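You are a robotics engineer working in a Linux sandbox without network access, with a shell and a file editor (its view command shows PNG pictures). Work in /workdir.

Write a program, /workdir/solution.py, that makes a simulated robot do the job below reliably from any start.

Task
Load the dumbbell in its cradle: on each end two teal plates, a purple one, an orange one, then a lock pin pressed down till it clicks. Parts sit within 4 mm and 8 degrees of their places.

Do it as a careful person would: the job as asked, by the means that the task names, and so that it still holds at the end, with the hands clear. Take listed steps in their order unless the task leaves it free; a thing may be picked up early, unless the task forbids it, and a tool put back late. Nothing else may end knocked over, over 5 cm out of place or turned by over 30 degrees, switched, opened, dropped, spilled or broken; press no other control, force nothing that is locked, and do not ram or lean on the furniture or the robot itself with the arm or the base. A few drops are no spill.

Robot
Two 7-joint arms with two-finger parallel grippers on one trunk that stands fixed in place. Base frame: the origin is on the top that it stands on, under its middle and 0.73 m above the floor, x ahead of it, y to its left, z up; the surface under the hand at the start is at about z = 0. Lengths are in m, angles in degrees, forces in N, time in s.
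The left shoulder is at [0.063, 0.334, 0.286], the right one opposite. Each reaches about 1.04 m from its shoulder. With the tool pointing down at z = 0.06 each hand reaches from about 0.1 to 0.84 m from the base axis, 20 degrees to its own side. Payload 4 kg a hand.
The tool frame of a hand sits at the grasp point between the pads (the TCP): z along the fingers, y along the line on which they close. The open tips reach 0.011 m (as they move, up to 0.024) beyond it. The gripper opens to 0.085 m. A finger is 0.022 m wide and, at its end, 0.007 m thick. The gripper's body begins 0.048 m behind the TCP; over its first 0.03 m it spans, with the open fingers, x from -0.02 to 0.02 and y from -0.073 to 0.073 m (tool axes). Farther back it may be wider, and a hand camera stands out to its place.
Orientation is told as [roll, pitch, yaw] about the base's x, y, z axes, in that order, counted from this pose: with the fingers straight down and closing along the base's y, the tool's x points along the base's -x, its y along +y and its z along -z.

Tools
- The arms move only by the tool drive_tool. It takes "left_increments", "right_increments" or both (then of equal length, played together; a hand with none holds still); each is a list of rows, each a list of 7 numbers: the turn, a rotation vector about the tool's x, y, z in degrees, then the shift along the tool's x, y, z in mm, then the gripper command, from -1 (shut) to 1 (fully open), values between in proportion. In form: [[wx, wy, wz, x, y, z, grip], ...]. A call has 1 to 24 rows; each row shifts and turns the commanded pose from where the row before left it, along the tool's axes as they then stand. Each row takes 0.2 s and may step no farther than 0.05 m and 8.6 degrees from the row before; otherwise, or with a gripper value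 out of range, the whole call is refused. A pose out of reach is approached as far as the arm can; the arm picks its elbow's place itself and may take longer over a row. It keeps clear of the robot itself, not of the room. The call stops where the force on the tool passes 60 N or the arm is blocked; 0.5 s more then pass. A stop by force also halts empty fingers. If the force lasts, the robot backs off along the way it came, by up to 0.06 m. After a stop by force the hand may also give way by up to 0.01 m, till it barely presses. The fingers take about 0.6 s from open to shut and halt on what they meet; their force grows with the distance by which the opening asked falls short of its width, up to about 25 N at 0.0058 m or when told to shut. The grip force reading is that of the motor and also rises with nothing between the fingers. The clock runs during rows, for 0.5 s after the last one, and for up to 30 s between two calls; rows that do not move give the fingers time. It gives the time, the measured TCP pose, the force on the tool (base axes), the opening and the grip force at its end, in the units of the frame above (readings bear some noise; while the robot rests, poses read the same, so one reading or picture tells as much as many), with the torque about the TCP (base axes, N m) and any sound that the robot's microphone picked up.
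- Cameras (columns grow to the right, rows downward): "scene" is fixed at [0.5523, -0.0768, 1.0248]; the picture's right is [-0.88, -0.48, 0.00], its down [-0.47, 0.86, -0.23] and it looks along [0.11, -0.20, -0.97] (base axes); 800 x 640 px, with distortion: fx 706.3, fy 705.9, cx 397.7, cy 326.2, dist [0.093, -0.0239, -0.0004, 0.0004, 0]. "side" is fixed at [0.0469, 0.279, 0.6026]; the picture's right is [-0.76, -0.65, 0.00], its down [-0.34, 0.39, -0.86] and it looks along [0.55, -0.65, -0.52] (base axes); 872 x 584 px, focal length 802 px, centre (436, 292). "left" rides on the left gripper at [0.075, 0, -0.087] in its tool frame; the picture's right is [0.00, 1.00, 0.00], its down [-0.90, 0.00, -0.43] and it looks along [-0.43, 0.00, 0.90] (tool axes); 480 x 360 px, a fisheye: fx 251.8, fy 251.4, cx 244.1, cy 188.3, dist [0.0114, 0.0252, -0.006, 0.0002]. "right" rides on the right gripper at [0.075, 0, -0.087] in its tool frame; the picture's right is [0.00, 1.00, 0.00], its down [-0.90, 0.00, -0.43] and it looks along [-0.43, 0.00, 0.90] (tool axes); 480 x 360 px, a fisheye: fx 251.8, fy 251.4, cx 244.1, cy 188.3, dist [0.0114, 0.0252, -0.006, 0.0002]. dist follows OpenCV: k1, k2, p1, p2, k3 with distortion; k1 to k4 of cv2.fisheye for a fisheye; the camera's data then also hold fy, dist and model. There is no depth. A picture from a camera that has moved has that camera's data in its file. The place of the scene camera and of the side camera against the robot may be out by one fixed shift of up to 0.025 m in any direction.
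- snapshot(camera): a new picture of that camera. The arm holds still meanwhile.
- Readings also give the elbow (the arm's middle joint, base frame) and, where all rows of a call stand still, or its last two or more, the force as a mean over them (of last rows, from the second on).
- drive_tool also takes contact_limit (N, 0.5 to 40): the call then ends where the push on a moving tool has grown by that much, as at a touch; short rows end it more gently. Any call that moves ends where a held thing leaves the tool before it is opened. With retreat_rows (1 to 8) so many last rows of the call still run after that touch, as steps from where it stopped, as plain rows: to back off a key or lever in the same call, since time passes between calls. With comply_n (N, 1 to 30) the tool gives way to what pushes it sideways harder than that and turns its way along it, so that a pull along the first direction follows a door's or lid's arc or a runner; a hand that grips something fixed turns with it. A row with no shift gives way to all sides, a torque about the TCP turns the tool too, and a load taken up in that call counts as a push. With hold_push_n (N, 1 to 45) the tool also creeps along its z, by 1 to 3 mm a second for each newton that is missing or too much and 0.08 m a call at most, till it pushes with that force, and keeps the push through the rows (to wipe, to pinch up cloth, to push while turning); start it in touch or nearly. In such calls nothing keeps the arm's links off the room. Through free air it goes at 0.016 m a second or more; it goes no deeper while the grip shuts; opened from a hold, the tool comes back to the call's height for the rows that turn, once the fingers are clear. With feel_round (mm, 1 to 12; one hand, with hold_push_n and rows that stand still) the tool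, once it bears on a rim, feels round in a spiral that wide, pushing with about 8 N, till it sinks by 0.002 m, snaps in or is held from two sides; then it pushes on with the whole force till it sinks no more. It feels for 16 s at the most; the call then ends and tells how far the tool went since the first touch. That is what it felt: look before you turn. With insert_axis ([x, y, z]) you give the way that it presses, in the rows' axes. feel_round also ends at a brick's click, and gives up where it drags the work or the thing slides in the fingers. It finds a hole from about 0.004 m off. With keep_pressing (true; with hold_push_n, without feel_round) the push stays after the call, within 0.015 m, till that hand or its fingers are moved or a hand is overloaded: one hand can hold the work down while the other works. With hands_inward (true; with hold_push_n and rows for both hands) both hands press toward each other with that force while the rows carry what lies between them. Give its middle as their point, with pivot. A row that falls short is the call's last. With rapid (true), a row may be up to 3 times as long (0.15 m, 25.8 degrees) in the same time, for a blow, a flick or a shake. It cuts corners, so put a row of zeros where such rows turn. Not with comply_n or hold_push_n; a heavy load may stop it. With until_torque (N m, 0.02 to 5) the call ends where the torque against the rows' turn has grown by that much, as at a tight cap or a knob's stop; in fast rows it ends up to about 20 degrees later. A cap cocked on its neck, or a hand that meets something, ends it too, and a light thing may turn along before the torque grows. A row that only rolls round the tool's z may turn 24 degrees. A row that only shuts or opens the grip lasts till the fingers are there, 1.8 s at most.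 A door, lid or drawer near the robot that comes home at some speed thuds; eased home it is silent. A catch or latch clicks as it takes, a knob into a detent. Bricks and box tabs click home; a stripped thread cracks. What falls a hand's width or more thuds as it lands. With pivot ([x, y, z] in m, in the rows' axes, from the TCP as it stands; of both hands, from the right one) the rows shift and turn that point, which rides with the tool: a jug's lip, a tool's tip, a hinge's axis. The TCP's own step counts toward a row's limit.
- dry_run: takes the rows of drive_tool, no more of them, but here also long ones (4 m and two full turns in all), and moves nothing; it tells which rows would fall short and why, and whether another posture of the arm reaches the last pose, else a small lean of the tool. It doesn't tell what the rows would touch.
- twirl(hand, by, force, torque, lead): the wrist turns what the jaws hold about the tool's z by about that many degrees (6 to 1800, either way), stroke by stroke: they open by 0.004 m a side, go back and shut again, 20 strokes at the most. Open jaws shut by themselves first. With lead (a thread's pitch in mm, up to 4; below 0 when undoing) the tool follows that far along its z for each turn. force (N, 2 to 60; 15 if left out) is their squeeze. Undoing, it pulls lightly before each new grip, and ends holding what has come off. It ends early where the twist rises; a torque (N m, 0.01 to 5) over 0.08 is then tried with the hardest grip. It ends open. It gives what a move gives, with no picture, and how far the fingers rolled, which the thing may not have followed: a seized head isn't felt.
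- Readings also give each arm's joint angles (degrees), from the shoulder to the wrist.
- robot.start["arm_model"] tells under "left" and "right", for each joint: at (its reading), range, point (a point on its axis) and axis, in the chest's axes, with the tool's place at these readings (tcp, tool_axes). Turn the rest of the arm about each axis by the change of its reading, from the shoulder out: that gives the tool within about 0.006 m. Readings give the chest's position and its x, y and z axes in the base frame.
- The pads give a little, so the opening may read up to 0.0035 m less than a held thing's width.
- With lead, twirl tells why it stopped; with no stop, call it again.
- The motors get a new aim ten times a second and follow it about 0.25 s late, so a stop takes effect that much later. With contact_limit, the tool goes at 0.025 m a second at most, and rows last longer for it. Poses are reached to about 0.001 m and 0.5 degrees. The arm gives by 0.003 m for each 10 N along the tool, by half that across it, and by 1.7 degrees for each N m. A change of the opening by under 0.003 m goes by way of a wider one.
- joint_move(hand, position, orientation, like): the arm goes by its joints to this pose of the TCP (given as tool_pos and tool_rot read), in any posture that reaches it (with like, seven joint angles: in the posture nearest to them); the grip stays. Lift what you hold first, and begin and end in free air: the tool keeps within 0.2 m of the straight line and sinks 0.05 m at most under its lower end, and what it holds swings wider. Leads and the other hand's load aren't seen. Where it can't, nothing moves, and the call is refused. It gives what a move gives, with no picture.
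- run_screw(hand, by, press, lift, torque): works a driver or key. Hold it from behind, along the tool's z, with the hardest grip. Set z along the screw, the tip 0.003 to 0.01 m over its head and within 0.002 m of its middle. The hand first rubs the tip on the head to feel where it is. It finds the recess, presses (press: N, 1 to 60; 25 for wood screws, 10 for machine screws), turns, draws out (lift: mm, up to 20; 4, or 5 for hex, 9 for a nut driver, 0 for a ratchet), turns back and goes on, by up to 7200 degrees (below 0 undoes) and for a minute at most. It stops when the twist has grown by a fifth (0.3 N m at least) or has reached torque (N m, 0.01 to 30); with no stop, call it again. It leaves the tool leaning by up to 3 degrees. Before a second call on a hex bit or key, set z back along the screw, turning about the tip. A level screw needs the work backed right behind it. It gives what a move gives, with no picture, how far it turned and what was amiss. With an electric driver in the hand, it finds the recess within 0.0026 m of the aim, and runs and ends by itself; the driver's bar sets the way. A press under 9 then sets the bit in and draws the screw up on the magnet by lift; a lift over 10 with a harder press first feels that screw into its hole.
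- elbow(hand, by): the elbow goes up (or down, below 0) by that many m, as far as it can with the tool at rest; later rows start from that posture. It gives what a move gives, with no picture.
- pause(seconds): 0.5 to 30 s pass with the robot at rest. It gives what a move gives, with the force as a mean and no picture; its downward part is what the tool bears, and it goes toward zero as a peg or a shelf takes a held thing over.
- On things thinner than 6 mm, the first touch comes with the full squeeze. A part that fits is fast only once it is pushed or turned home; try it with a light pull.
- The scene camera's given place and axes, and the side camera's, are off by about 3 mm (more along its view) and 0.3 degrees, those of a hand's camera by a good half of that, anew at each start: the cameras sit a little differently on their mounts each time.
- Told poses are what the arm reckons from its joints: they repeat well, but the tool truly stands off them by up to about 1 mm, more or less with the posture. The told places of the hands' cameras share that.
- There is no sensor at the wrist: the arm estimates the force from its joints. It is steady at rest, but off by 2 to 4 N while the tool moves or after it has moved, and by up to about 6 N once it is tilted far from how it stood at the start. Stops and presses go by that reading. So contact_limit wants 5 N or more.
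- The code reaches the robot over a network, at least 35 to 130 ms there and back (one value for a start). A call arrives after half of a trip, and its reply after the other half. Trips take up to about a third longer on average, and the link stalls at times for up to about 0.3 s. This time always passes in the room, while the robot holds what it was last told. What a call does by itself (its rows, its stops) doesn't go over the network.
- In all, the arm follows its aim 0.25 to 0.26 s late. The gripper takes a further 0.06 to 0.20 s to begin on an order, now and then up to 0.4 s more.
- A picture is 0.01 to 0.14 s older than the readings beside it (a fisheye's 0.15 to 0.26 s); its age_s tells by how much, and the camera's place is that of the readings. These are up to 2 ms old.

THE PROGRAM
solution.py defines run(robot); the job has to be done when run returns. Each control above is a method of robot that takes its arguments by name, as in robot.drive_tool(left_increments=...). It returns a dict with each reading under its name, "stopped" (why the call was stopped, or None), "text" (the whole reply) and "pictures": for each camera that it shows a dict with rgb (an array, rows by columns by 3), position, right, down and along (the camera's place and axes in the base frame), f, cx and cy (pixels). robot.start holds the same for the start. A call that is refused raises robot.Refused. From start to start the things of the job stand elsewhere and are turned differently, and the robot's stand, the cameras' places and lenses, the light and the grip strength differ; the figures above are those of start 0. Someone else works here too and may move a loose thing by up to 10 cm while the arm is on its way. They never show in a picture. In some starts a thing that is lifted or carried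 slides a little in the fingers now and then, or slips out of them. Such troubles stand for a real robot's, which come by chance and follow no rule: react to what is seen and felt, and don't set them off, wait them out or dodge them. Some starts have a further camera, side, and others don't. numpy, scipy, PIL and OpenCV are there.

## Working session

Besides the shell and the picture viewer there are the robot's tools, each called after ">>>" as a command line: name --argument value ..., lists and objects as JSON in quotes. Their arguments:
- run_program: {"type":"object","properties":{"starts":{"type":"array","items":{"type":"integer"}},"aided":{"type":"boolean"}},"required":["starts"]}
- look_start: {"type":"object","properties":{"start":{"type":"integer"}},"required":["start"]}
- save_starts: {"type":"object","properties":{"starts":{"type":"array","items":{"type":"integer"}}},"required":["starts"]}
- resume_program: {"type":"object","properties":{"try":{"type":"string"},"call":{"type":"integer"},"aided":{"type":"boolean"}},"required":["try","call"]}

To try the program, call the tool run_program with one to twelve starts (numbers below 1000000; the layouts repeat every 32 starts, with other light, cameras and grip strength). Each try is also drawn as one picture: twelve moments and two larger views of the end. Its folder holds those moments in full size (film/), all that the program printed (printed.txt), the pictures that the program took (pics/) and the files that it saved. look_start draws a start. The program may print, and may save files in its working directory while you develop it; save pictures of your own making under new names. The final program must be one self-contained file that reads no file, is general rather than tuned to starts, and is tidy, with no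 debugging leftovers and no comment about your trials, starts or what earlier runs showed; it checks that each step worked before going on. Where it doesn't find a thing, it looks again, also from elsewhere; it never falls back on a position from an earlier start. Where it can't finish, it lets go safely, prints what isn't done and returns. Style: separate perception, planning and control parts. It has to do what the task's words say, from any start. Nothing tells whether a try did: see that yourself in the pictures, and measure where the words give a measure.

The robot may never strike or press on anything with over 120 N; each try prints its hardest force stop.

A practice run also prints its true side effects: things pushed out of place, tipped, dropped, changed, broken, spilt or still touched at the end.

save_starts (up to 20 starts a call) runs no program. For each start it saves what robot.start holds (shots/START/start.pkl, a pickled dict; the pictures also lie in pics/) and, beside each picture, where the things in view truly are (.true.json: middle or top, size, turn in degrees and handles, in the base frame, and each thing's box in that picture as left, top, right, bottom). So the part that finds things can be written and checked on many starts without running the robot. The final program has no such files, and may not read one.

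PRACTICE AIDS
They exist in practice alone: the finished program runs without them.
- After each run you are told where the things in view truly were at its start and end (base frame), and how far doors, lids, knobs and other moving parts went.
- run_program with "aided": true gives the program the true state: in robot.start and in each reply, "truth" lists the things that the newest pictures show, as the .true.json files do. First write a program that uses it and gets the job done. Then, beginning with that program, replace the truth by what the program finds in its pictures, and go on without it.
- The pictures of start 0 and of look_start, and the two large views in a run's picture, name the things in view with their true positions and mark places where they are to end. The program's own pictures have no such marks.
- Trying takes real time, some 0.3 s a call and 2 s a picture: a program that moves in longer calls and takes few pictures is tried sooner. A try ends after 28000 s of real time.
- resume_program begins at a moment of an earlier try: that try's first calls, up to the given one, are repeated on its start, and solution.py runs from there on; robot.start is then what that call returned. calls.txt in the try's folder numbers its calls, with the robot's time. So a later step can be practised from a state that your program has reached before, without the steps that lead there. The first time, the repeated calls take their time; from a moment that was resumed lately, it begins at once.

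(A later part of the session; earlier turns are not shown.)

```bash
cd /workdir && cat src/45_scene.py && cat dev/trace.py dev/hooks.py dev/build.py
```

```text
# ======================================================================================
# Perception, part 3: what is where on the bench
# ======================================================================================

# The things of the job in the order in which they are looked for: how many there are, and
# the least rating and the least agreement with the outline at which one counts as found.
KIT = {"cradle": (1, 0.6, 0.3), "rack": (2, 0.75, 0.3), "teal": (4, 0.4, 0.5), "purple": (2, 0.35, 0.5),
       "orange": (2, 0.3, 0.45), "bar": (1, 0.6, 0.33), "rest": (1, 0.4, 0.58), "pin": (2, 0.45, 0.5)}
LEAST_OUTLINE = 12


def darkness(views, others, centres, normals, step):
    """Summed over the views: how much darker each centre is than the surface a step to either side."""
    total = np.zeros(len(centres))
    for view in views:
        facing = np.clip(((unit(view.eye - centres) * normals).sum(1) - 0.3) / 0.4, 0, 1)
        seen = view.sees(centres, [*others, *view.blockers])
        left, middle, right = (View.sample(view.map("light"), view.project(centres + side * step))
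                               for side in (-1, 0, 1))
        total += seen * facing * (np.clip(np.minimum(left, right) - middle, -0.05, 0.6) - 0.04)
    return total


def hole_roll(bar, views, others):
    """The least turn about its axis that brings the bar's pin holes to where the views show them.

    None if they show no holes.
    """
    rolls = np.arange(-180, 180, 3.0)
    ups = np.array([turn(bar.axis, roll) @ bar.frame[:3, 2] for roll in rolls])
    dark = sum(darkness(views, others, bar.position + end * PIN_HOLE * bar.axis + SLEEVE_RADIUS * ups,
                        ups, 6 * MM * bar.axis) for end in ENDS)
    dark = ndimage.gaussian_filter1d(dark + np.roll(dark, len(rolls) // 2), 2, mode="wrap")
    return wrapped(rolls[dark.argmax()], 180) if dark.max() > 0.4 else None


def unevenness(bar, views, others):
    """How uneven the sides and the bottoms of the bar's blocks look.

    They are plain if the bar's frame is the right way up; if not, they show a chamfer or the lettering.
    """
    total = 0.0
    for view, end in itertools.product(views, ENDS):
        xs, side, bottom = end * np.linspace(36, 46, 8), np.linspace(-4, 12, 9), np.linspace(-4, 4, 7)
        for normal, face in ((Y, lattice(xs, [14], side)), (-Y, lattice(xs, [-14], side)),
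                             (-Z, lattice(xs, bottom, [-14]))):
            points = apply(bar.frame, face)
            facing = unit(view.eye - points.mean(0)) @ bar.frame[:3, :3] @ normal
            seen = view.sees(points, [*others, *view.blockers])
            if facing > 0.6 and seen.mean() > 0.7:
                light = View.sample(view.map("light"), view.project(points[seen]))
                total += np.minimum(np.abs(light - np.median(light)), 0.2).mean() - 0.04
    return total


def read_direction(rack, views):
    """Turns the rack's frame round if the hole in its block shows at the other end."""
    ends = apply(rack.frame, RACK_HOLE * [[1, 1, 1], [-1, 1, 1]])
    dark = darkness(views, [], ends, np.array([Z, Z]), 7 * MM * rack.frame[:3, 1])
    if dark[1] > dark[0] + 0.8:
        rack.frame = turned(rack.frame, Z, 180)


def pocket(rack, slot, colour):
    """The frame of a plate that stands in this slot of the rack."""
    return rack.frame @ pose([slot * MM, 0, RACK_FLOOR + PLATE_RADIUS[colour]])


def is_upright(pin):
    return angle_between(pin.axis, -Z) < 30


def mated(first, second):
    """Whether one of the two passes through the other, or lies in its notches."""
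    pair = {"plate" if thing.kind in PLATE_RADIUS else thing.kind: thing for thing in (first, second)}
    if pair.keys() == {"rack", "pin"}:
        return (angle_between(pair["pin"].axis, -Z) < 20
                and np.hypot(*(apply(pair["rack"].frame, RACK_HOLE) - pair["pin"].position)[:2]) < 7 * MM)
    return "bar" in pair and len(pair) == 2 and "rack" not in pair


def usual_leeway(thing, shift, angle):
    """The freedom of a thing whose height is known already."""
    if thing.kind in ("cradle", "rack", "rest"):
        return leeway([shift, shift, 0], [0, 0, angle])
    if thing.kind == "bar":
        return leeway([shift, shift, 0.3], [0, 0.3, angle], axes_along(thing.axis))
    return leeway([shift, shift, 0.3], [1, 1, angle])


def displace(things, frame):
    """Moves the things as one, so that the first comes into the frame."""
    motion = frame @ np.linalg.inv(things[0].frame)
    for thing in things:
        thing.frame = motion @ thing.frame


class Scene:
    """The things found so far."""

    def __init__(self):
        self.things = []
        self.clicked = []               # the pins that were pressed home
        self.top_odds = {}              # for a bar: how much speaks for its frame being the right way up

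    def of(self, *kinds):
        return [thing for thing in self.things if thing.kind in kinds]

    def one(self, kind):
        return self.of(kind)[0]

    def without(self, *things):
        return [thing for thing in self.things if thing not in things]

    def missing(self):
        return [kind for kind, (count, _, _) in KIT.items() if len(self.of(kind)) < count]

    def confirm(self, thing, views, allowed=None, guesses=None, load=(), lenience=0.0):
        """Refits the thing, from its own frame or the best of some guesses; its load moves along.

        True if the views show it about there, False if they don't, None if it is out of their sight.
        """
        allowed = usual_leeway(thing, 3, 4) if allowed is None else allowed
        others, found, least = self.without(thing), [], KIT[thing.kind][2] - lenience
        for frame in guesses or [thing.frame]:
            trial = thing.at(frame)
            fit([trial], views, [allowed], others)
            share, length = agreement(trial, views, others)
            if length >= LEAST_OUTLINE and share >= least:
                found.append(((share - 0.25) * length, trial.frame))
        if not found:
            share, length = agreement(thing, views, others)
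            return None if length < LEAST_OUTLINE else bool(share >= least)
        displace([thing, *load], max(found, key=lambda entry: entry[0])[1])
        return True

    def confirm_held(self, thing, tool, views):
        """Refits a thing that is in the fingers, where it may have slid down or swung."""
        axes = axes_from(tool[:3, 1], Z)
        # A pin is too small to show its distance, and its head is dull in the shade of the fingers.
        sideways, lenience = (0.5, 0.25) if thing.kind == "pin" else (1.5, 0.15)
        guesses = [shifted(thing.frame, -slide * MM * axes[:, 1]) for slide in (0, 8, 16, 24)]
        return self.confirm(thing, views, leeway([sideways, 6, 0.5], [0.5, 0.5, 5], axes), guesses, lenience=lenience)

    def examine_bar(self, views):
        """Refits the bar in all its freedoms. Returns whether it is clear by now where its top is."""
        bar = self.one("bar")
        others = self.without(bar)
        self.confirm(bar, views, leeway(4, [0, 3, 3], bar.frame[:3, :3]))
        roll = hole_roll(bar, views, others)
        if roll is None:
            return False
        bar.frame = turned(bar.frame, bar.axis, roll)
        both = [bar.at(turned(bar.frame, bar.axis, half)) for half in (0, 180)]
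        for trial in both:
            fit([trial], views, [leeway(0.3, [10, 0, 0], trial.frame[:3, :3])], others, (4, 3, 2))
        odds = self.top_odds.get(bar, 0) + unevenness(both[1], views, others) - unevenness(both[0], views, others)
        odds += Dumbbell(self).top_odds_by_height()
        bar.frame, self.top_odds[bar] = both[int(odds < 0)].frame, abs(odds)
        return abs(odds) > 0.25

    def _overlaps(self, thing, depth=3.5 * MM):
        """Whether the thing would stand in the bench or in another thing."""
        points = thing.skin
        for other in self.without(thing):
            distances = other.distances(points, MM)
            deep = (distances < -depth).any()
            wide = thing.kind != "pin" and (distances < -MM).sum() > len(points) / 12
            if (deep or wide) and not mated(thing, other):
                return True
            if other.kind == thing.kind and np.linalg.norm(other.position - thing.position) < 8 * MM:
                return True
        return points[:, 2].min() < -depth

    def _likely_places(self, kind):
        """Frames in which a thing of this kind would be at home."""
        racks, ends = self.of("rack"), list(itertools.product(self.of("bar"), ENDS))
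        if kind == "pin":
            mouths = [apply(rack.frame, RACK_HOLE) for rack in racks]
            mouths += [apply(bar.frame, pin_mouth(end)) + rise * Z for bar, end in ends for rise in PIN_RISES]
            return [pose(mouth + PIN_HEAD / 2 * Z, axes_along(-Z)) for mouth in mouths]
        if kind in PLATE_RADIUS:
            return ([pocket(rack, slot, kind) for rack in racks for slot in RACK_SLOTS]
                    + [bar.frame @ pose([end * along, 0, -PLATE_SAG]) for bar, end in ends
                       for along in np.arange(plate_place(0), BAR_END, 6 * MM)])
        if kind == "bar":
            return [shifted(cradle.frame, SEAT_HEIGHT * Z) for cradle in self.of("cradle")]
        return []

    def _fitted(self, kind, frame, views, at_home):
        """The thing fitted from this frame on, and how well it agrees with the views."""
        thing = make(kind, frame)
        if at_home or POSTURES[kind][2] is STANDING:
            allowed = usual_leeway(thing, 4, 4)
        else:
            allowed = leeway(5, [0, 4, 4], frame[:3, :3]) if kind == "bar" else leeway(5, 12)
        fit([thing], views, [allowed], self.things)
        if kind == "rack":
            read_direction(thing, views)
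        if kind == "cradle" and thing.axis[0] < 0:
            thing.frame = turned(thing.frame, Z, 180)
        share, length = agreement(thing, views, self.things)
        possible = length >= LEAST_OUTLINE and not self._overlaps(thing)
        return thing, share * possible, (share - 0.5) * length if possible else -np.inf

    def _pin_variants(self, frame, search):
        """The same head with its shaft pointing in the likeliest directions."""
        frames = np.array([pose(frame[:3, 3], axes) for axes in attitudes((0, 30, -90, 90), 360, 15)])
        chosen = []
        for variant in frames[np.argsort(-search.rate("pin", frames))]:
            if (len(chosen) < 6 and all(angle_between(variant[:3, 0], other[:3, 0]) > 35 for other in chosen)
                    and not self._overlaps(make("pin", variant), 7 * MM)):
                chosen.append(variant)
        return chosen or [frame]

    def _find(self, kind, views, search):
        count, least_rating, least_share = KIT[kind]
        for at_home in (True, False):
            wanted = count - len(self.of(kind))
            if not wanted:
                return
            if at_home:
                offers = [(frame, search.rate(kind, frame[None])[0]) for frame in self._likely_places(kind)]
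            else:
                offers = [(frame, rating) for frame, rating in search.candidates(kind, 12)
                          if kind == "pin" or not self._overlaps(make(kind, frame), 7 * MM)][:wanted + 3]
            found = []
            for frame, rating in offers:
                if rating >= least_rating:
                    frames = self._pin_variants(frame, search) if kind == "pin" and not at_home else [frame]
                    thing, share, _ = max((self._fitted(kind, variant, views, at_home) for variant in frames),
                                          key=lambda result: result[2])
                    found.append((share + rating / 2, share, thing))
            for _, share, thing in sorted(found, key=lambda entry: -entry[0]):
                if len(self.of(kind)) < count and share >= least_share and not self._overlaps(thing):
                    self.things.append(thing)
                    search.add(thing)

    def calibrate(self, views):
        """Corrects the camera's place by the things whose heights are known."""
        known = self.of("cradle", "rack") + [plate for plate in self.of(*PLATE_RADIUS) if self.rack_of(plate)]
        fit(known, views, [usual_leeway(thing, 3, 2) for thing in known], self.things, (5, 3, 2), leeway(2, 0.2))

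    def rack_of(self, thing):
        """The rack in whose pocket or block the thing stands, if any."""
        for rack in self.of("rack") if thing.kind in ("pin", *PLATE_RADIUS) else ():
            homes = ([apply(rack.frame, RACK_HOLE) + PIN_HEAD / 2 * Z] if thing.kind == "pin" else
                     [pocket(rack, slot, thing.kind)[:3, 3] for slot in RACK_SLOTS])
            if np.linalg.norm(homes - thing.position, axis=1).min() < 8 * MM:
                return rack
        return None

    def riders(self, rack):
        """The plates and pins that the rack carries."""
        return [thing for thing in self.of("pin", *PLATE_RADIUS)
                if (np.abs(apply(inverse(rack.frame), thing.position)) < rack.shape.high)[:2].all()]

    def update(self, views, low, high):
        """Drops the things that the views contradict, and looks for the missing ones in an area."""
        first = not self.things
        gone, fixed = [], self.of("cradle")
        if self.of("bar") and (dumbbell := Dumbbell(self)).seated:
            fixed += [dumbbell.bar, *dumbbell.parts()]
            gone += dumbbell.refit(views, dumbbell.outer_parts())
        gone += [thing for thing in self.without(*fixed) if self.confirm(thing, views) is False]
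        self.things = self.without(*gone)
        if not self.missing():
            return
        search = Search(views, low, high)
        for thing in self.things:
            search.add(thing)
        for kind in KIT:
            self._find(kind, views, search)
            if first and self.things and kind in ("cradle", "teal", "orange"):
                self.calibrate(views)
def _wrap(cls,name,before=None,after=None):
    f=getattr(cls,name)
    def g(self,*a,**k):
        c=before(self,*a,**k) if before else None
        r=f(self,*a,**k)
        if after: after(self,r,c,*a,**k)
        return r
    setattr(cls,name,g)
def _mm(v): return np.round(np.asarray(v)*1e3,1).tolist()
_KINDS={'large weight plate':'teal','medium weight plate':'purple','small weight plate':'orange','dumbbell bar':'bar','lock pin':'pin','bar rest':'rest','plate rack':'rack'}
def _err(t):
    T=_SHOTS[-1].get('truth') if _SHOTS else None
    c=[x for x in T or [] if _KINDS.get(x['name'])==t.kind]
    if not c: return ''
    m=t.position+{'pin':.013*t.axis,'rest':.0185*Z,'rack':.019*Z}.get(t.kind,0)
    x=min(c,key=lambda x:np.linalg.norm(m-x['centre']))
    return 'err %s tilt %s'%(_mm(m-x['centre']),x['tilt'])
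def _ydesc(r,t): return 'y%.0f l%.0f'%(r._lean_and_yaw(t)[1],lean_of(t))
def _b_perform(self,step):
    t=step[0];d=''
    if isinstance(step,Transfer):
        p=step.placement;d='-> %s %s|%s short %.0f cost %.1f'%(p.berth.host.kind,_ydesc(self.reach,t.frame@step.grasp.stance),_ydesc(self.reach,p.berth.frame(p.seat)@step.grasp.hold),p.short*1e3,step.grasp.cost)
    _log('STEP',type(step).__name__,t.kind,_mm(t.position),d,'cpu %.0f'%_tm.process_time())
    _NOTES.append(('step',len(_SHOTS),[(x.kind,x.frame.copy()) for x in self.scene.things],self.arm.camera.correction.copy(),list(self.agenda.rack_homes)))
_wrap(Worker,'perform',_b_perform)
def _b_confirm(self,t,views,*a,**k):
    _NOTES.append(('confirm',len(_SHOTS),[(x.kind,x.frame.copy()) for x in self.things],views[0].camera.correction.copy(),self.things.index(t)));return t.frame.copy()
def _a_confirm(self,r,c,t,views,*a,**k):
    sh,L=agreement(t,views,self.without(t))
    _log('    confirm',t.kind,r,'a%.2f/%.0f'%(sh,L),'moved',_mm(t.position-c[:3,3]),'%.1fdeg'%separation(c,t.frame)[1],_err(t))
_wrap(Scene,'confirm',_b_confirm,_a_confirm)
def _a_update(self,r,c,views,*a):
    _log('SURVEY missing',self.missing(),' | '.join('%s %s %s'%(t.kind,np.round(t.position*1e3).astype(int).tolist(),('ax%s'%t.axis.round(2).tolist()) if t.kind in('pin','bar') else '') for t in self.things),'cpu %.0f'%_tm.process_time())
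    _NOTES.append(('survey',len(_SHOTS),[(x.kind,x.frame.copy()) for x in self.things],views[0].camera.correction.copy(),len(views)))
_wrap(Scene,'update',None,_a_update)
_wrap(Scene,'examine_bar',None,lambda self,r,c,*a:_log('    examine_bar',r,'roll %.0f'%Dumbbell(self).roll,'offset',_mm(Dumbbell(self).offset),_err(self.one('bar'))))
_wrap(Arm,'feel',None,lambda self,r,c,*a,**k:_log('    feel short %.1f'%(r*1e3)))
MOST_SETBACKS=4

# ---- dev hooks ----
import pickle as _pk, time as _tm, builtins as _bi, traceback as _tb
_SHOTS=[]; _LOG=[]; _NOTES=[]
def _log(*a):
    _LOG.append(' '.join(str(x) for x in a))
    try:
        with open('log.txt','a') as f: f.write(_LOG[-1]+'\n')
    except Exception: pass
def print(*a,**k): _log('>>',*a); _bi.print(*a,**k)
class _Spy:
    def __init__(s,r):
        s._r=r; s.start=r.start; s.Refused=r.Refused; s.state=r.start; s.n=0
        if 'arm_model' not in r.start: s.start['arm_model']=_pk.load(open('/workdir/shots/0/start.pkl','rb'))['arm_model']
    def __getattr__(s,name):
        f=getattr(s._r,name)
        def g(**k):
            r=f(**k); s.n+=1
            if name=='snapshot':
                p=dict(r['pictures'][k['camera']]);p['cam']=k['camera'];p['tag']='%d:%d'%(len(_SHOTS),s.n)
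                p['state']={a:b for a,b in s.state.items() if a not in('pictures','arm_model')};p['truth']=r.get('truth')
                _SHOTS.append(p); _log('  [%d] shot %d %s'%(s.n,len(_SHOTS)-1,k['camera']))
            elif name!='dry_run':
                s.state=r; h='left' if 'left_increments' in k or k.get('hand')=='left' else 'right'
                o={a:b for a,b in k.items() if 'incr' not in a}
                known=('time_s','left','right','chest')
                extra=[l for l in r['text'].split('\n') if not l.startswith(known)]
                more={a:b for a,b in r.items() if not a.startswith(known+('stopped','text','pictures','truth'))}
                _log('  [%d] %s'%(s.n,name[:5]),len(k.get(h+'_increments',[])),o or '','t',r['time_s'],np.round(np.array(r[h+'_tool_pos'])*1e3,1).tolist(),r[h+'_tool_rot'],'F',r[h+'_wrist_force'],'gap',round(r[h+'_finger_gap']*1e3,1),r[h+'_finger_force'],'q',[round(q) for q in r[h+'_joint angles']],*extra,more or '')
            return r
        return g
import os as _os
if _os.path.exists('/workdir/dev/trace.py'): exec(open('/workdir/dev/trace.py').read())
_run=run
def run(robot):
    t=_tm.time()
    try: _run(_Spy(robot))
    except Exception:
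        _log(_tb.format_exc()); _bi.print(_tb.format_exc()[-500:])
    finally:
        _pk.dump(_SHOTS,open('shots.pkl','wb')); _pk.dump(_NOTES,open('notes.pkl','wb')); print('real %.0f s, cpu %.0f s'%(_tm.time()-t,_tm.process_time()))
import glob,sys
parts=[open(f).read().strip('\n') for f in sorted(glob.glob('/workdir/src/*.py'))]
s='\n\n\n'.join(parts)+'\n'
for f in sys.argv[1:]:
    if f!='--dev': s+='\n'+open(f).read()
if '--dev' in sys.argv: s+=open('/workdir/dev/hooks.py').read()
open('/workdir/solution.py','w').write(s)
compile(s,'solution.py','exec');print(len(s.split('\n')),'lines')
```

```bash
cd /workdir && cat src/30_pictures.py src/40_search.py
```

```text
# ======================================================================================
# Perception, part 1: pictures, colours and fitting shapes to their outlines
# ======================================================================================

# Material: hue angle in the chroma plane, its tolerance (degrees) and the typical chroma.
HUES = {"teal": (180, 34, 0.11), "purple": (-67, 30, 0.12), "red": (2, 13, 0.25),
        "orange": (28, 11, 0.24), "wood": (46, 16, 0.11), "warm": (35, 22, 0.18)}
MIXTURES = {"plate": ("teal", "purple", "orange"), "rack": ("wood", "plate")}


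class Camera:
    """The correction to a camera's told place, shared by all its pictures."""

    def __init__(self):
        self.correction = np.eye(4)


class View:
    """One picture, the lens it was taken with and the things known to stand in its way."""

    def __init__(self, picture, camera, blockers=()):
        self.camera, self.blockers = camera, list(blockers)
        axes = np.column_stack([picture["right"], picture["down"], picture["along"]])
        self.told = pose(picture["position"], Rotation.from_matrix(axes).as_matrix())
        self.focal = np.array([picture["f"], picture.get("fy", picture["f"])])
        self.centre = np.array([picture["cx"], picture["cy"]])
        self.fisheye = picture.get("model") == "fisheye"
        self.distortion = np.asarray(picture.get("dist", np.zeros(5)), float)
        self.rgb = self._balanced(np.asarray(picture["rgb"], np.float32))
        self._maps = {}

    @staticmethod
    def _balanced(rgb):
        """The picture scaled so that the bench top is a neutral 1."""
        pixels = rgb[::3, ::3].reshape(-1, 3)
        value = pixels.max(1)
        pale = (value - pixels.min(1) < 0.25 * value) & (value > np.percentile(value, 55)) & (value < 250)
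        return rgb / (np.median(pixels[pale], axis=0) if pale.sum() > 100 else np.float32(190))

    @property
    def frame(self):
        return self.told @ self.camera.correction

    @property
    def eye(self):
        return self.frame[:3, 3]

    def _lens(self, local):
        x, y, z = np.moveaxis(local, -1, 0)
        k = self.distortion
        if self.fisheye:
            radius = np.hypot(x, y) + 1e-12
            angle = np.minimum(np.arctan2(radius, z), 1.6)
            gain = angle * np.polyval([*k[3::-1], 1], angle ** 2) / radius
            a, b = x * gain, y * gain
        else:
            z = np.maximum(z, 0.5 * np.hypot(x, y) + 1e-6)
            a, b = x / z, y / z
            r2 = a * a + b * b
            gain = np.polyval([k[4], k[1], k[0], 1], r2)
            a, b = (a * gain + 2 * k[2] * a * b + k[3] * (r2 + 2 * a * a),
                    b * gain + 2 * k[3] * a * b + k[2] * (r2 + 2 * b * b))
        return np.stack([a, b], -1) * self.focal + self.centre

    def project(self, points):
        return self._lens(apply(inverse(self.frame), points))

    def rays(self, pixels):
        """Unit directions, in the base frame, of what these pixels show."""
        pixels = np.asarray(pixels, float)
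        flat = (pixels - self.centre) / self.focal
        for _ in range(8):
            radius = np.linalg.norm(flat, axis=-1, keepdims=True) + 1e-12
            if self.fisheye:
                local = np.concatenate([flat * np.sin(radius) / radius, np.cos(radius)], -1)
            else:
                local = np.concatenate([flat, np.ones_like(radius)], -1)
            flat = flat + (pixels - self._lens(local)) / self.focal
        return unit(local) @ self.frame[:3, :3].T

    def on_level(self, pixels, height):
        rays = self.rays(pixels)
        return self.eye + rays * (height - self.eye[2]) / np.minimum(rays[..., 2:], -1e-3)

    def covers(self, pixels, margin=4):
        size = np.array(self.rgb.shape[1::-1])
        inside = ((pixels > margin) & (pixels < size - 1 - margin)).all(-1)
        if self.fisheye:
            inside &= np.linalg.norm(pixels - self.centre, axis=-1) < 1.05 * self.focal[0]
        return inside

    def sees(self, points, things):
        """Whether each point lies in the picture with none of the things in front of it."""
        depth = np.linalg.norm(points - self.eye, axis=1)
        rays = unit(points - self.eye)
        seen = self.covers(self.project(points))
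        for thing in things:
            seen &= thing.cast(self.eye, rays)[0] > depth - 1.5 * MM
        return seen

    def map(self, material):
        """How much each pixel looks like the material, from 0 to 1."""
        if material in MIXTURES:
            return np.max([self.map(part) for part in MIXTURES[material]], axis=0)
        if material not in self._maps:
            red, green, blue = np.moveaxis(cv2.GaussianBlur(self.rgb, (0, 0), 0.6), -1, 0)
            total = red + green + blue + 0.05
            a, b = (red - green) / total, (green - blue) / total
            chroma = np.hypot(a, b)
            if material in HUES:
                hue, tolerance, typical = HUES[material]
                off = wrapped(np.degrees(np.arctan2(b, a)) - hue) / tolerance
                floor = 0.45 if material == "orange" else 0.2
                score = np.clip((chroma / typical - floor) / (0.9 - floor), 0, 1) * np.exp(-off ** 4)
            elif material == "light":
                score = np.log(total)
            elif material == "edge":
                slope = np.hypot(*np.gradient(cv2.GaussianBlur(total / 3, (0, 0), 0.8)))
                score = cv2.GaussianBlur(np.clip((slope - 0.008) / 0.04, 0, 1), (0, 0), 1.0)
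            else:
                neutral = np.clip((0.09 - chroma) / 0.04, 0, 1)
                level = (0.6 - total / 3) / 0.3 if material == "black" else (total / 3 - 0.4) / 0.3
                score = np.clip(level, 0, 1) * neutral
            self._maps[material] = score.astype(np.float32)
        return self._maps[material]

    @staticmethod
    def sample(image, pixels):
        """The image, interpolated at a 2-D or 1-D array of pixels."""
        grid = pixels.astype(np.float32).reshape(len(pixels), -1, 2)
        values = cv2.remap(image, grid, None, cv2.INTER_LINEAR, borderMode=cv2.BORDER_REPLICATE)
        return values.reshape(pixels.shape[:-1] + image.shape[2:])


class Outline:
    """The stretches of a thing's outline that a view should show, and where it does show them.

    Reach and errors are in pixels; in a close view, in as many as span a millimetre.
    """

    STEP = 0.5

    def __init__(self, thing, view, others, reach):
        self.thing, self.view = thing, view
        self.zoom = max(1.0, MM * view.focal[0] / np.linalg.norm(thing.position - view.eye))
        self._predict(others)
        self.trust = np.select([self.materials == "steel", self.materials == "hole"], [0.4, 2.0], 1.0)
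        self.found = np.zeros(len(self.local), bool)
        self.targets = self.pixels.copy()
        for material in set(self.materials):
            self._search(np.flatnonzero(self.materials == material), material, round(reach * self.zoom))

    def _predict(self, others):
        thing, view = self.thing, self.view
        eye = apply(inverse(thing.frame), view.eye)
        pixel = np.linalg.norm(eye) / view.focal[0]
        local, outward, materials, on_spot = [], [], [], []
        for part in (*thing.shape.solids, *thing.shape.spots):
            if part.material:
                points, directions = part.outline(eye, 3 * pixel)
                local.append(points)
                outward.append(directions)
                materials += [part.material] * len(points)
                on_spot += [isinstance(part, Spot)] * len(points)
        local, outward = np.vstack(local), np.vstack(outward) @ thing.frame[:3, :3].T
        materials, on_spot = np.array(materials, str), np.array(on_spot, bool)
        points = apply(thing.frame, local)
        others = [other for other in (*others, *view.blockers) if other is not thing]
        things = [thing, *others]
        beside = points + 2.5 * pixel * outward
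        keep = view.sees(points + 0.3 * pixel * outward, [thing])
        keep &= view.sees(beside, others) & view.sees(points - 1.5 * pixel * outward, others)
        casts = [other.cast(view.eye, unit(beside - view.eye)) for other in things]
        depths, behind = np.array([c[0] for c in casts]), np.array([c[1] for c in casts])
        nearest = behind[depths.argmin(0), np.arange(len(points))]
        keep &= on_spot | np.isinf(depths.min(0)) | ((nearest != materials) & (nearest != ""))
        # Its highlights are like wood, so orange needs its narrow range of hues only in front of wood.
        materials = np.where((materials == "orange") & ~np.isin(nearest, ("wood", "red")), "warm", materials)
        self.local, self.materials = local[keep], materials[keep]
        points, outward = points[keep], outward[keep]
        self.pixels = view.project(points)
        along = view.project(points + 1e-4 * np.cross(outward, unit(points - view.eye))) - self.pixels
        normals = unit(np.column_stack([along[:, 1], -along[:, 0]]))
        side = ((view.project(points + 1e-4 * outward) - self.pixels) * normals).sum(1)
        self.normals = normals * np.sign(side)[:, None]

    def _search(self, chosen, material, reach):
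        """Looks along each normal for the step from the material to what lies behind it."""
        offsets = np.arange(-reach - 3, reach + 3.01, self.STEP)
        lines = self.pixels[chosen, None] + offsets[:, None] * self.normals[chosen, None]
        colour = View.sample(self.view.rgb, lines)
        kernel = np.array([1, 1, 1, 1, 0, -1, -1, -1, -1]) / 4
        contrast = ndimage.correlate1d(colour, kernel, axis=1, mode="nearest")
        if material == "steel":
            score = np.minimum(np.abs(contrast).mean(-1) / 0.25, 1.5)
        elif material == "hole":
            score = np.minimum(-contrast.mean(-1) / 0.3, 1.5)
        else:
            likeness = View.sample(self.view.map(material), lines)
            score = ndimage.correlate1d(likeness, kernel, axis=1, mode="nearest")
            score = score * (0.75 + np.minimum(np.abs(contrast).mean(-1), 0.25))
        rated = np.where(np.abs(offsets) <= reach, score * np.exp(-0.4 * (offsets / reach) ** 2), -1)
        rows, best = np.arange(len(chosen)), rated.argmax(1)
        peak = (score[rows, best] >= score[rows, best - 1]) & (score[rows, best] >= score[rows, best + 1])
        self.found[chosen] = (score[rows, best] > 0.25) & (peak | (np.abs(offsets[best]) < reach - 1))
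        window = best[:, None] + np.arange(-3, 4)
        slope = colour[rows[:, None], window - 1] - colour[rows[:, None], window + 1]
        weight = np.maximum((slope * contrast[rows, best][:, None]).sum(-1), 0) ** 2 + 1e-12
        offset = (weight * offsets[window]).sum(1) / weight.sum(1)
        self.targets[chosen] += offset[:, None] * self.normals[chosen]

    def errors(self):
        """How far outside the predicted outline each edge was found."""
        points = apply(self.thing.frame, self.local)
        return ((self.targets - self.view.project(points)) * self.normals).sum(1) / self.zoom

    def gradients(self):
        """How the outline moves with a twist of the thing, and with one of the camera."""
        points = apply(self.thing.frame, self.local)
        pixels = self.view.project(points)
        pull = np.column_stack([((self.view.project(points + 1e-5 * axis) - pixels) * self.normals).sum(1)
                                for axis in np.eye(3)]) / 1e-5 / self.zoom
        own, seen = pull @ self.thing.frame[:3, :3], pull @ self.view.frame[:3, :3]
        in_camera = apply(inverse(self.view.frame), points)
        return (np.hstack([own, np.cross(self.local, own)]),
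                -np.hstack([seen, np.cross(in_camera, seen)]))


def leeway(shift, angle, axes=np.eye(3)):
    """How far a pose may be off along and about the axes (mm, degrees), as a stiffness matrix."""
    deviations = np.maximum(np.r_[np.ones(3) * shift * MM, np.ones(3) * np.radians(angle)], 1e-7)
    both = np.kron(np.eye(2), axes)
    return both @ np.diag(deviations ** -2) @ both.T


def fit(things, views, leeways, others=(), reaches=(8, 5, 3, 2), camera_leeway=None):
    """Moves the things (and, if asked, the views' camera) till their outlines match the views."""
    camera = views[0].camera
    anchors, camera_anchor = [thing.frame.copy() for thing in things], camera.correction.copy()
    own_axes = [np.kron(np.eye(2), anchor[:3, :3]) for anchor in anchors]
    stiffness = linalg.block_diag(*(axes.T @ allowed @ axes for axes, allowed in zip(own_axes, leeways)),
                                  leeway(0, 0) if camera_leeway is None else camera_leeway)
    for index, thing in enumerate(things):
        if thing.kind == "pin" or thing.kind in PLATE_RADIUS:       # its spin does not show
            stiffness[6 * index + 3, 6 * index + 3] += 1e14
    for reach in reaches:
        outlines = [(index, Outline(thing, view, (*things, *others), reach))
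                    for index, thing in enumerate(things) for view in views]
        outlines = [(index, outline) for index, outline in outlines if outline.found.any()]
        for scale in (reach, reach / 2.5, max(reach / 5, 0.5)):
            drift = np.concatenate([*(pose_twist(inverse(a) @ t.frame) for a, t in zip(anchors, things)),
                                    pose_twist(inverse(camera_anchor) @ camera.correction)])
            normal, right = stiffness.copy(), -stiffness @ drift
            for index, outline in outlines:
                errors = outline.errors()
                weights = outline.found * outline.trust / (1 + (errors / scale) ** 2) ** 2
                jacobian = np.hstack(outline.gradients())
                slots = np.r_[6 * index:6 * index + 6, len(right) - 6:len(right)]
                normal[np.ix_(slots, slots)] += jacobian.T @ (jacobian * weights[:, None])
                right[slots] += jacobian.T @ (weights * errors)
            step = np.linalg.solve(normal, right).reshape(-1, 6)
            for thing, twist in zip(things, step):
                thing.frame = thing.frame @ twist_pose(twist)
            if camera_leeway is not None:
                camera.correction = camera.correction @ twist_pose(step[-1])


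def agreement(thing, views, others=()):
    """The share of the thing's outline that the views show in its place, and that outline's length."""
    outlines = [Outline(thing, view, others, 3) for view in views]
    length = sum(outline.trust.sum() for outline in outlines)
    shown = sum(outline.trust[outline.found & (np.abs(outline.errors()) < 1.3)].sum() for outline in outlines)
    return shown / max(length, 1), length
# ======================================================================================
# Perception, part 2: searching the views for a thing that may be anywhere on the bench
# ======================================================================================

def ring(radius, count, x=0.0):
    angles = np.arange(count) * 2 * np.pi / count
    return np.column_stack([np.full(count, x), radius * np.cos(angles), radius * np.sin(angles)])


def lattice(xs, ys, zs):
    return np.array(list(itertools.product(xs, ys, zs)), float) * MM


def border(half_x, half_y, z):
    return np.vstack([lattice(np.linspace(-half_x, half_x, 9), (-half_y, half_y), [z]),
                      lattice((-half_x, half_x), np.array([-0.5, 0.5]) * half_y, [z]).repeat(2, 0)])


def plate_pattern(colour):
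    radius = PLATE_RADIUS[colour]
    return [(colour, np.vstack([ring(radius - 3 * MM, 16), ring(0.6 * radius, 6)]), 1.0),
            (colour, ring(radius + 6 * MM, 12), -0.4)]


SLEEVE_XS = (-116, -98, -80, -62, 62, 80, 98, 116)

# For each kind: points of its own frame, the material that they show, and whether it speaks
# for the thing (weight above 0) or against it. The first entry is the thing's main colour.
PATTERNS = {
    **{colour: plate_pattern(colour) for colour in PLATE_RADIUS},
    "pin": [("red", np.vstack([ring(6.5 * MM, 5, 6 * MM), ring(6.5 * MM, 5, -6 * MM)]), 0.8),
            ("red", ring(16 * MM, 8), -0.4), ("edge", lattice((20, 25, 30), [0], [0]), 0.2)],
    "bar": [("black", lattice((-26, -13, 0, 13, 26), (-8, 0, 8), [0]), 0.55),
            ("steel", lattice((-41, 41), (-8, 0, 8), [0]), 0.3), ("black", lattice(SLEEVE_XS, (-4, 4), [0]), -0.7),
            ("edge", lattice(SLEEVE_XS, (-9.5, 9.5), [0]), 0.5), ("edge", lattice(SLEEVE_XS, (-19, 19), [0]), -0.2)],
    "cradle": [("black", np.vstack([border(93, 48, 12), lattice((-105, 105), (-7, 7), [4])]), 0.8),
               ("black", border(107, 62, 6), -0.7), ("edge", border(99, 54, 10), 0.4)],
    "rack": [("rack", border(104, 25, 10), 1.0), ("wood", border(117, 38, 8), -0.7),
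             ("wood", lattice((82, 98), (-8, 8), [38]), 0.3), ("plate", lattice(RACK_SLOTS, [0], [55]), 0.3)],
    "rest": [("wood", border(50, 25, 12), 1.0), ("wood", border(64, 40, 8), -0.7)],
}


def attitudes(pitches, yaw_span, yaw_step):
    """Axes whose x points up or down by the pitches, at all yaws."""
    return np.array([turn(Z, yaw) @ turn(Y, pitch) for pitch in pitches
                     for yaw in np.arange(0, yaw_span, yaw_step if abs(pitch) < 90 else yaw_span)])


STANDING = np.array([1.0, 1.0, 0.0, 0.0, 0.0, 1.0])
LOOSE = np.ones(6)

# For each kind: the heights (mm) and attitudes to try, and which of its six freedoms it has.
POSTURES = {
    **{colour: (np.arange(5, 70, 10), attitudes((0, -35, 35, 90), 180, 20), LOOSE) for colour in PLATE_RADIUS},
    "pin": (np.array([9, 20, 33, 46, 62, 78]), attitudes((0, -90, 90), 360, 20), LOOSE),
    "bar": (np.array([20, 32, 45, 60]), attitudes([0], 180, 6), LOOSE * [1, 1, 1, 0, 0.5, 0.5]),
    "cradle": (np.array([0]), attitudes([0], 180, 10), STANDING),
    "rack": (np.array([0]), attitudes([0], 360, 10), STANDING),
    "rest": (np.array([0]), attitudes([0], 180, 10), STANDING),
}


class Search:
    """Rates poses by the colours that the views show at the points of a kind's pattern."""

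    SHRINK = 2

    def __init__(self, views, low, high):
        self.views, self.low, self.high = views, low, high
        self.random = np.random.default_rng(0)
        self.rays, self.depths, self.known = [], [], []
        for view in views:
            rows, columns = np.mgrid[:view.rgb.shape[0]:self.SHRINK, :view.rgb.shape[1]:self.SHRINK]
            pixels = np.stack([columns, rows], -1)
            self.rays.append(view.rays(pixels.reshape(-1, 2)))
            self.depths.append(np.where(view.covers(pixels), np.float32(9), np.float32(0)))
            for blocker in view.blockers:
                self._cover(len(self.rays) - 1, blocker)

    def _cover(self, index, thing):
        eye, rays, depth = self.views[index].eye, self.rays[index], self.depths[index].reshape(-1)
        towards = apply(thing.frame, (thing.shape.low + thing.shape.high) / 2) - eye
        radius = np.linalg.norm(thing.shape.high - thing.shape.low) / 2
        near = towards @ towards - (rays @ towards) ** 2 < radius ** 2
        depth[near] = np.minimum(depth[near], thing.cast(eye, rays[near])[0])

    def add(self, thing):
        """From now on, what lies in or behind this thing counts as unseen."""
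        self.known.append(thing)
        for index in range(len(self.views)):
            self._cover(index, thing)

    def evidence(self, material, points, cell=None):
        """For each row of points: their mean likeness to the material, and the share of them in sight."""
        shape, points = points.shape[:-1], points.reshape(-1, 3)
        source = slice(None)
        if cell:
            cells = np.rint(points / cell).astype(np.int64)
            _, first, source = np.unique(cells @ [1 << 24, 1 << 12, 1], return_index=True, return_inverse=True)
            points = cells[first] * cell
        total, count = 0, 0
        for view, depth in zip(self.views, self.depths):
            pixels = view.project(points)
            column, row = np.rint(pixels / self.SHRINK).astype(int).T
            nearest = depth[row.clip(0, depth.shape[0] - 1), column.clip(0, depth.shape[1] - 1)]
            seen = (np.linalg.norm(points - view.eye, axis=-1) < nearest + 2 * MM) & view.covers(pixels)
            total = total + ndimage.map_coordinates(view.map(material), pixels.T[::-1], order=1) * seen
            count = count + seen
        total, count = (values[source].reshape(shape).sum(-1) for values in (total, count))
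        return total / np.maximum(count, 1), count / (shape[-1] * len(self.views))

    def rate(self, kind, frames, cell=None):
        score, sight = 0, None
        for material, points, weight in PATTERNS[kind]:
            placed = points @ frames[:, :3, :3].transpose(0, 2, 1) + frames[:, None, :3, 3]
            likeness, share = self.evidence(material, placed, cell)
            score, sight = score + weight * likeness, share if sight is None else sight
        return score * np.minimum(sight / 0.25, 1)

    def _seeds(self, kind, most):
        """Places at which the views agree on the kind's main colour."""
        xs, ys = (np.arange(low, high, 6 * MM) for low, high in zip(self.low, self.high))
        places = np.stack(np.meshgrid(xs, ys, POSTURES[kind][0] * MM), -1).reshape(-1, 3)
        for thing in self.known:
            if thing.kind == "rack" and POSTURES[kind][2] is STANDING:
                places = places[(np.abs(apply(inverse(thing.frame), places)) > thing.shape.high + 20 * MM).any(1)]
        around = np.vstack([np.eye(3), -np.eye(3)]) * (16 if kind in PLATE_RADIUS else 4) * MM
        likeness, _ = self.evidence(PATTERNS[kind][0][0], np.maximum(places, [-9, -9, 9 * MM])[:, None] + around,
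                                    3 * MM)
        best = np.argsort(-likeness - 0.2 * self.random.random(len(places)) * (likeness > 0.3))[:most]
        return places[best[likeness[best] > 0.3]]

    def climb(self, kind, frames, shift=6 * MM, angle=np.radians(10)):
        """Each frame moved to a better rated one nearby, and their ratings."""
        count, tries = len(frames), 40
        for scale in (1, 1, 0.6, 0.6, 0.35, 0.2):
            twists = self.random.normal(size=(count, tries, 6)) * scale * POSTURES[kind][2]
            twists *= self.random.random((count, tries, 6)) < 0.6
            twists[:, 0] = 0
            steps = np.tile(np.eye(4), (count, tries, 1, 1))
            steps[..., :3, :3] = Rotation.from_rotvec(twists[..., 3:].reshape(-1, 3) * angle).as_matrix(
                ).reshape(count, tries, 3, 3)
            steps[..., :3, 3] = twists[..., :3] * shift
            trials = frames[:, None] @ steps
            scores = self.rate(kind, trials.reshape(-1, 4, 4)).reshape(count, tries)
            frames = trials[np.arange(count), scores.argmax(1)]
        return frames, scores.max(1)

    def candidates(self, kind, count):
        """The best rated poses that differ from each other, best first, with their ratings."""
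        axes = POSTURES[kind][1]
        seeds = self._seeds(kind, 60000 // len(axes))
        if not len(seeds):
            return []
        frames = np.tile(np.eye(4), (len(seeds), len(axes), 1, 1))
        frames[..., :3, :3], frames[..., :3, 3] = axes, seeds[:, None]
        frames = frames.reshape(-1, 4, 4)
        frames, _ = self._distinct(frames, self.rate(kind, frames, 3 * MM), 3 * count)
        return list(zip(*self._distinct(*self.climb(kind, frames), count)))

    @staticmethod
    def _distinct(frames, scores, count):
        chosen, left = [], np.ones(len(frames), bool)
        while len(chosen) < count and left.any():
            best = np.flatnonzero(left)[scores[left].argmax()]
            chosen.append(best)
            left &= np.linalg.norm(frames[:, :3, 3] - frames[best, :3, 3], axis=1) > 16 * MM
        return frames[chosen], scores[chosen]
```

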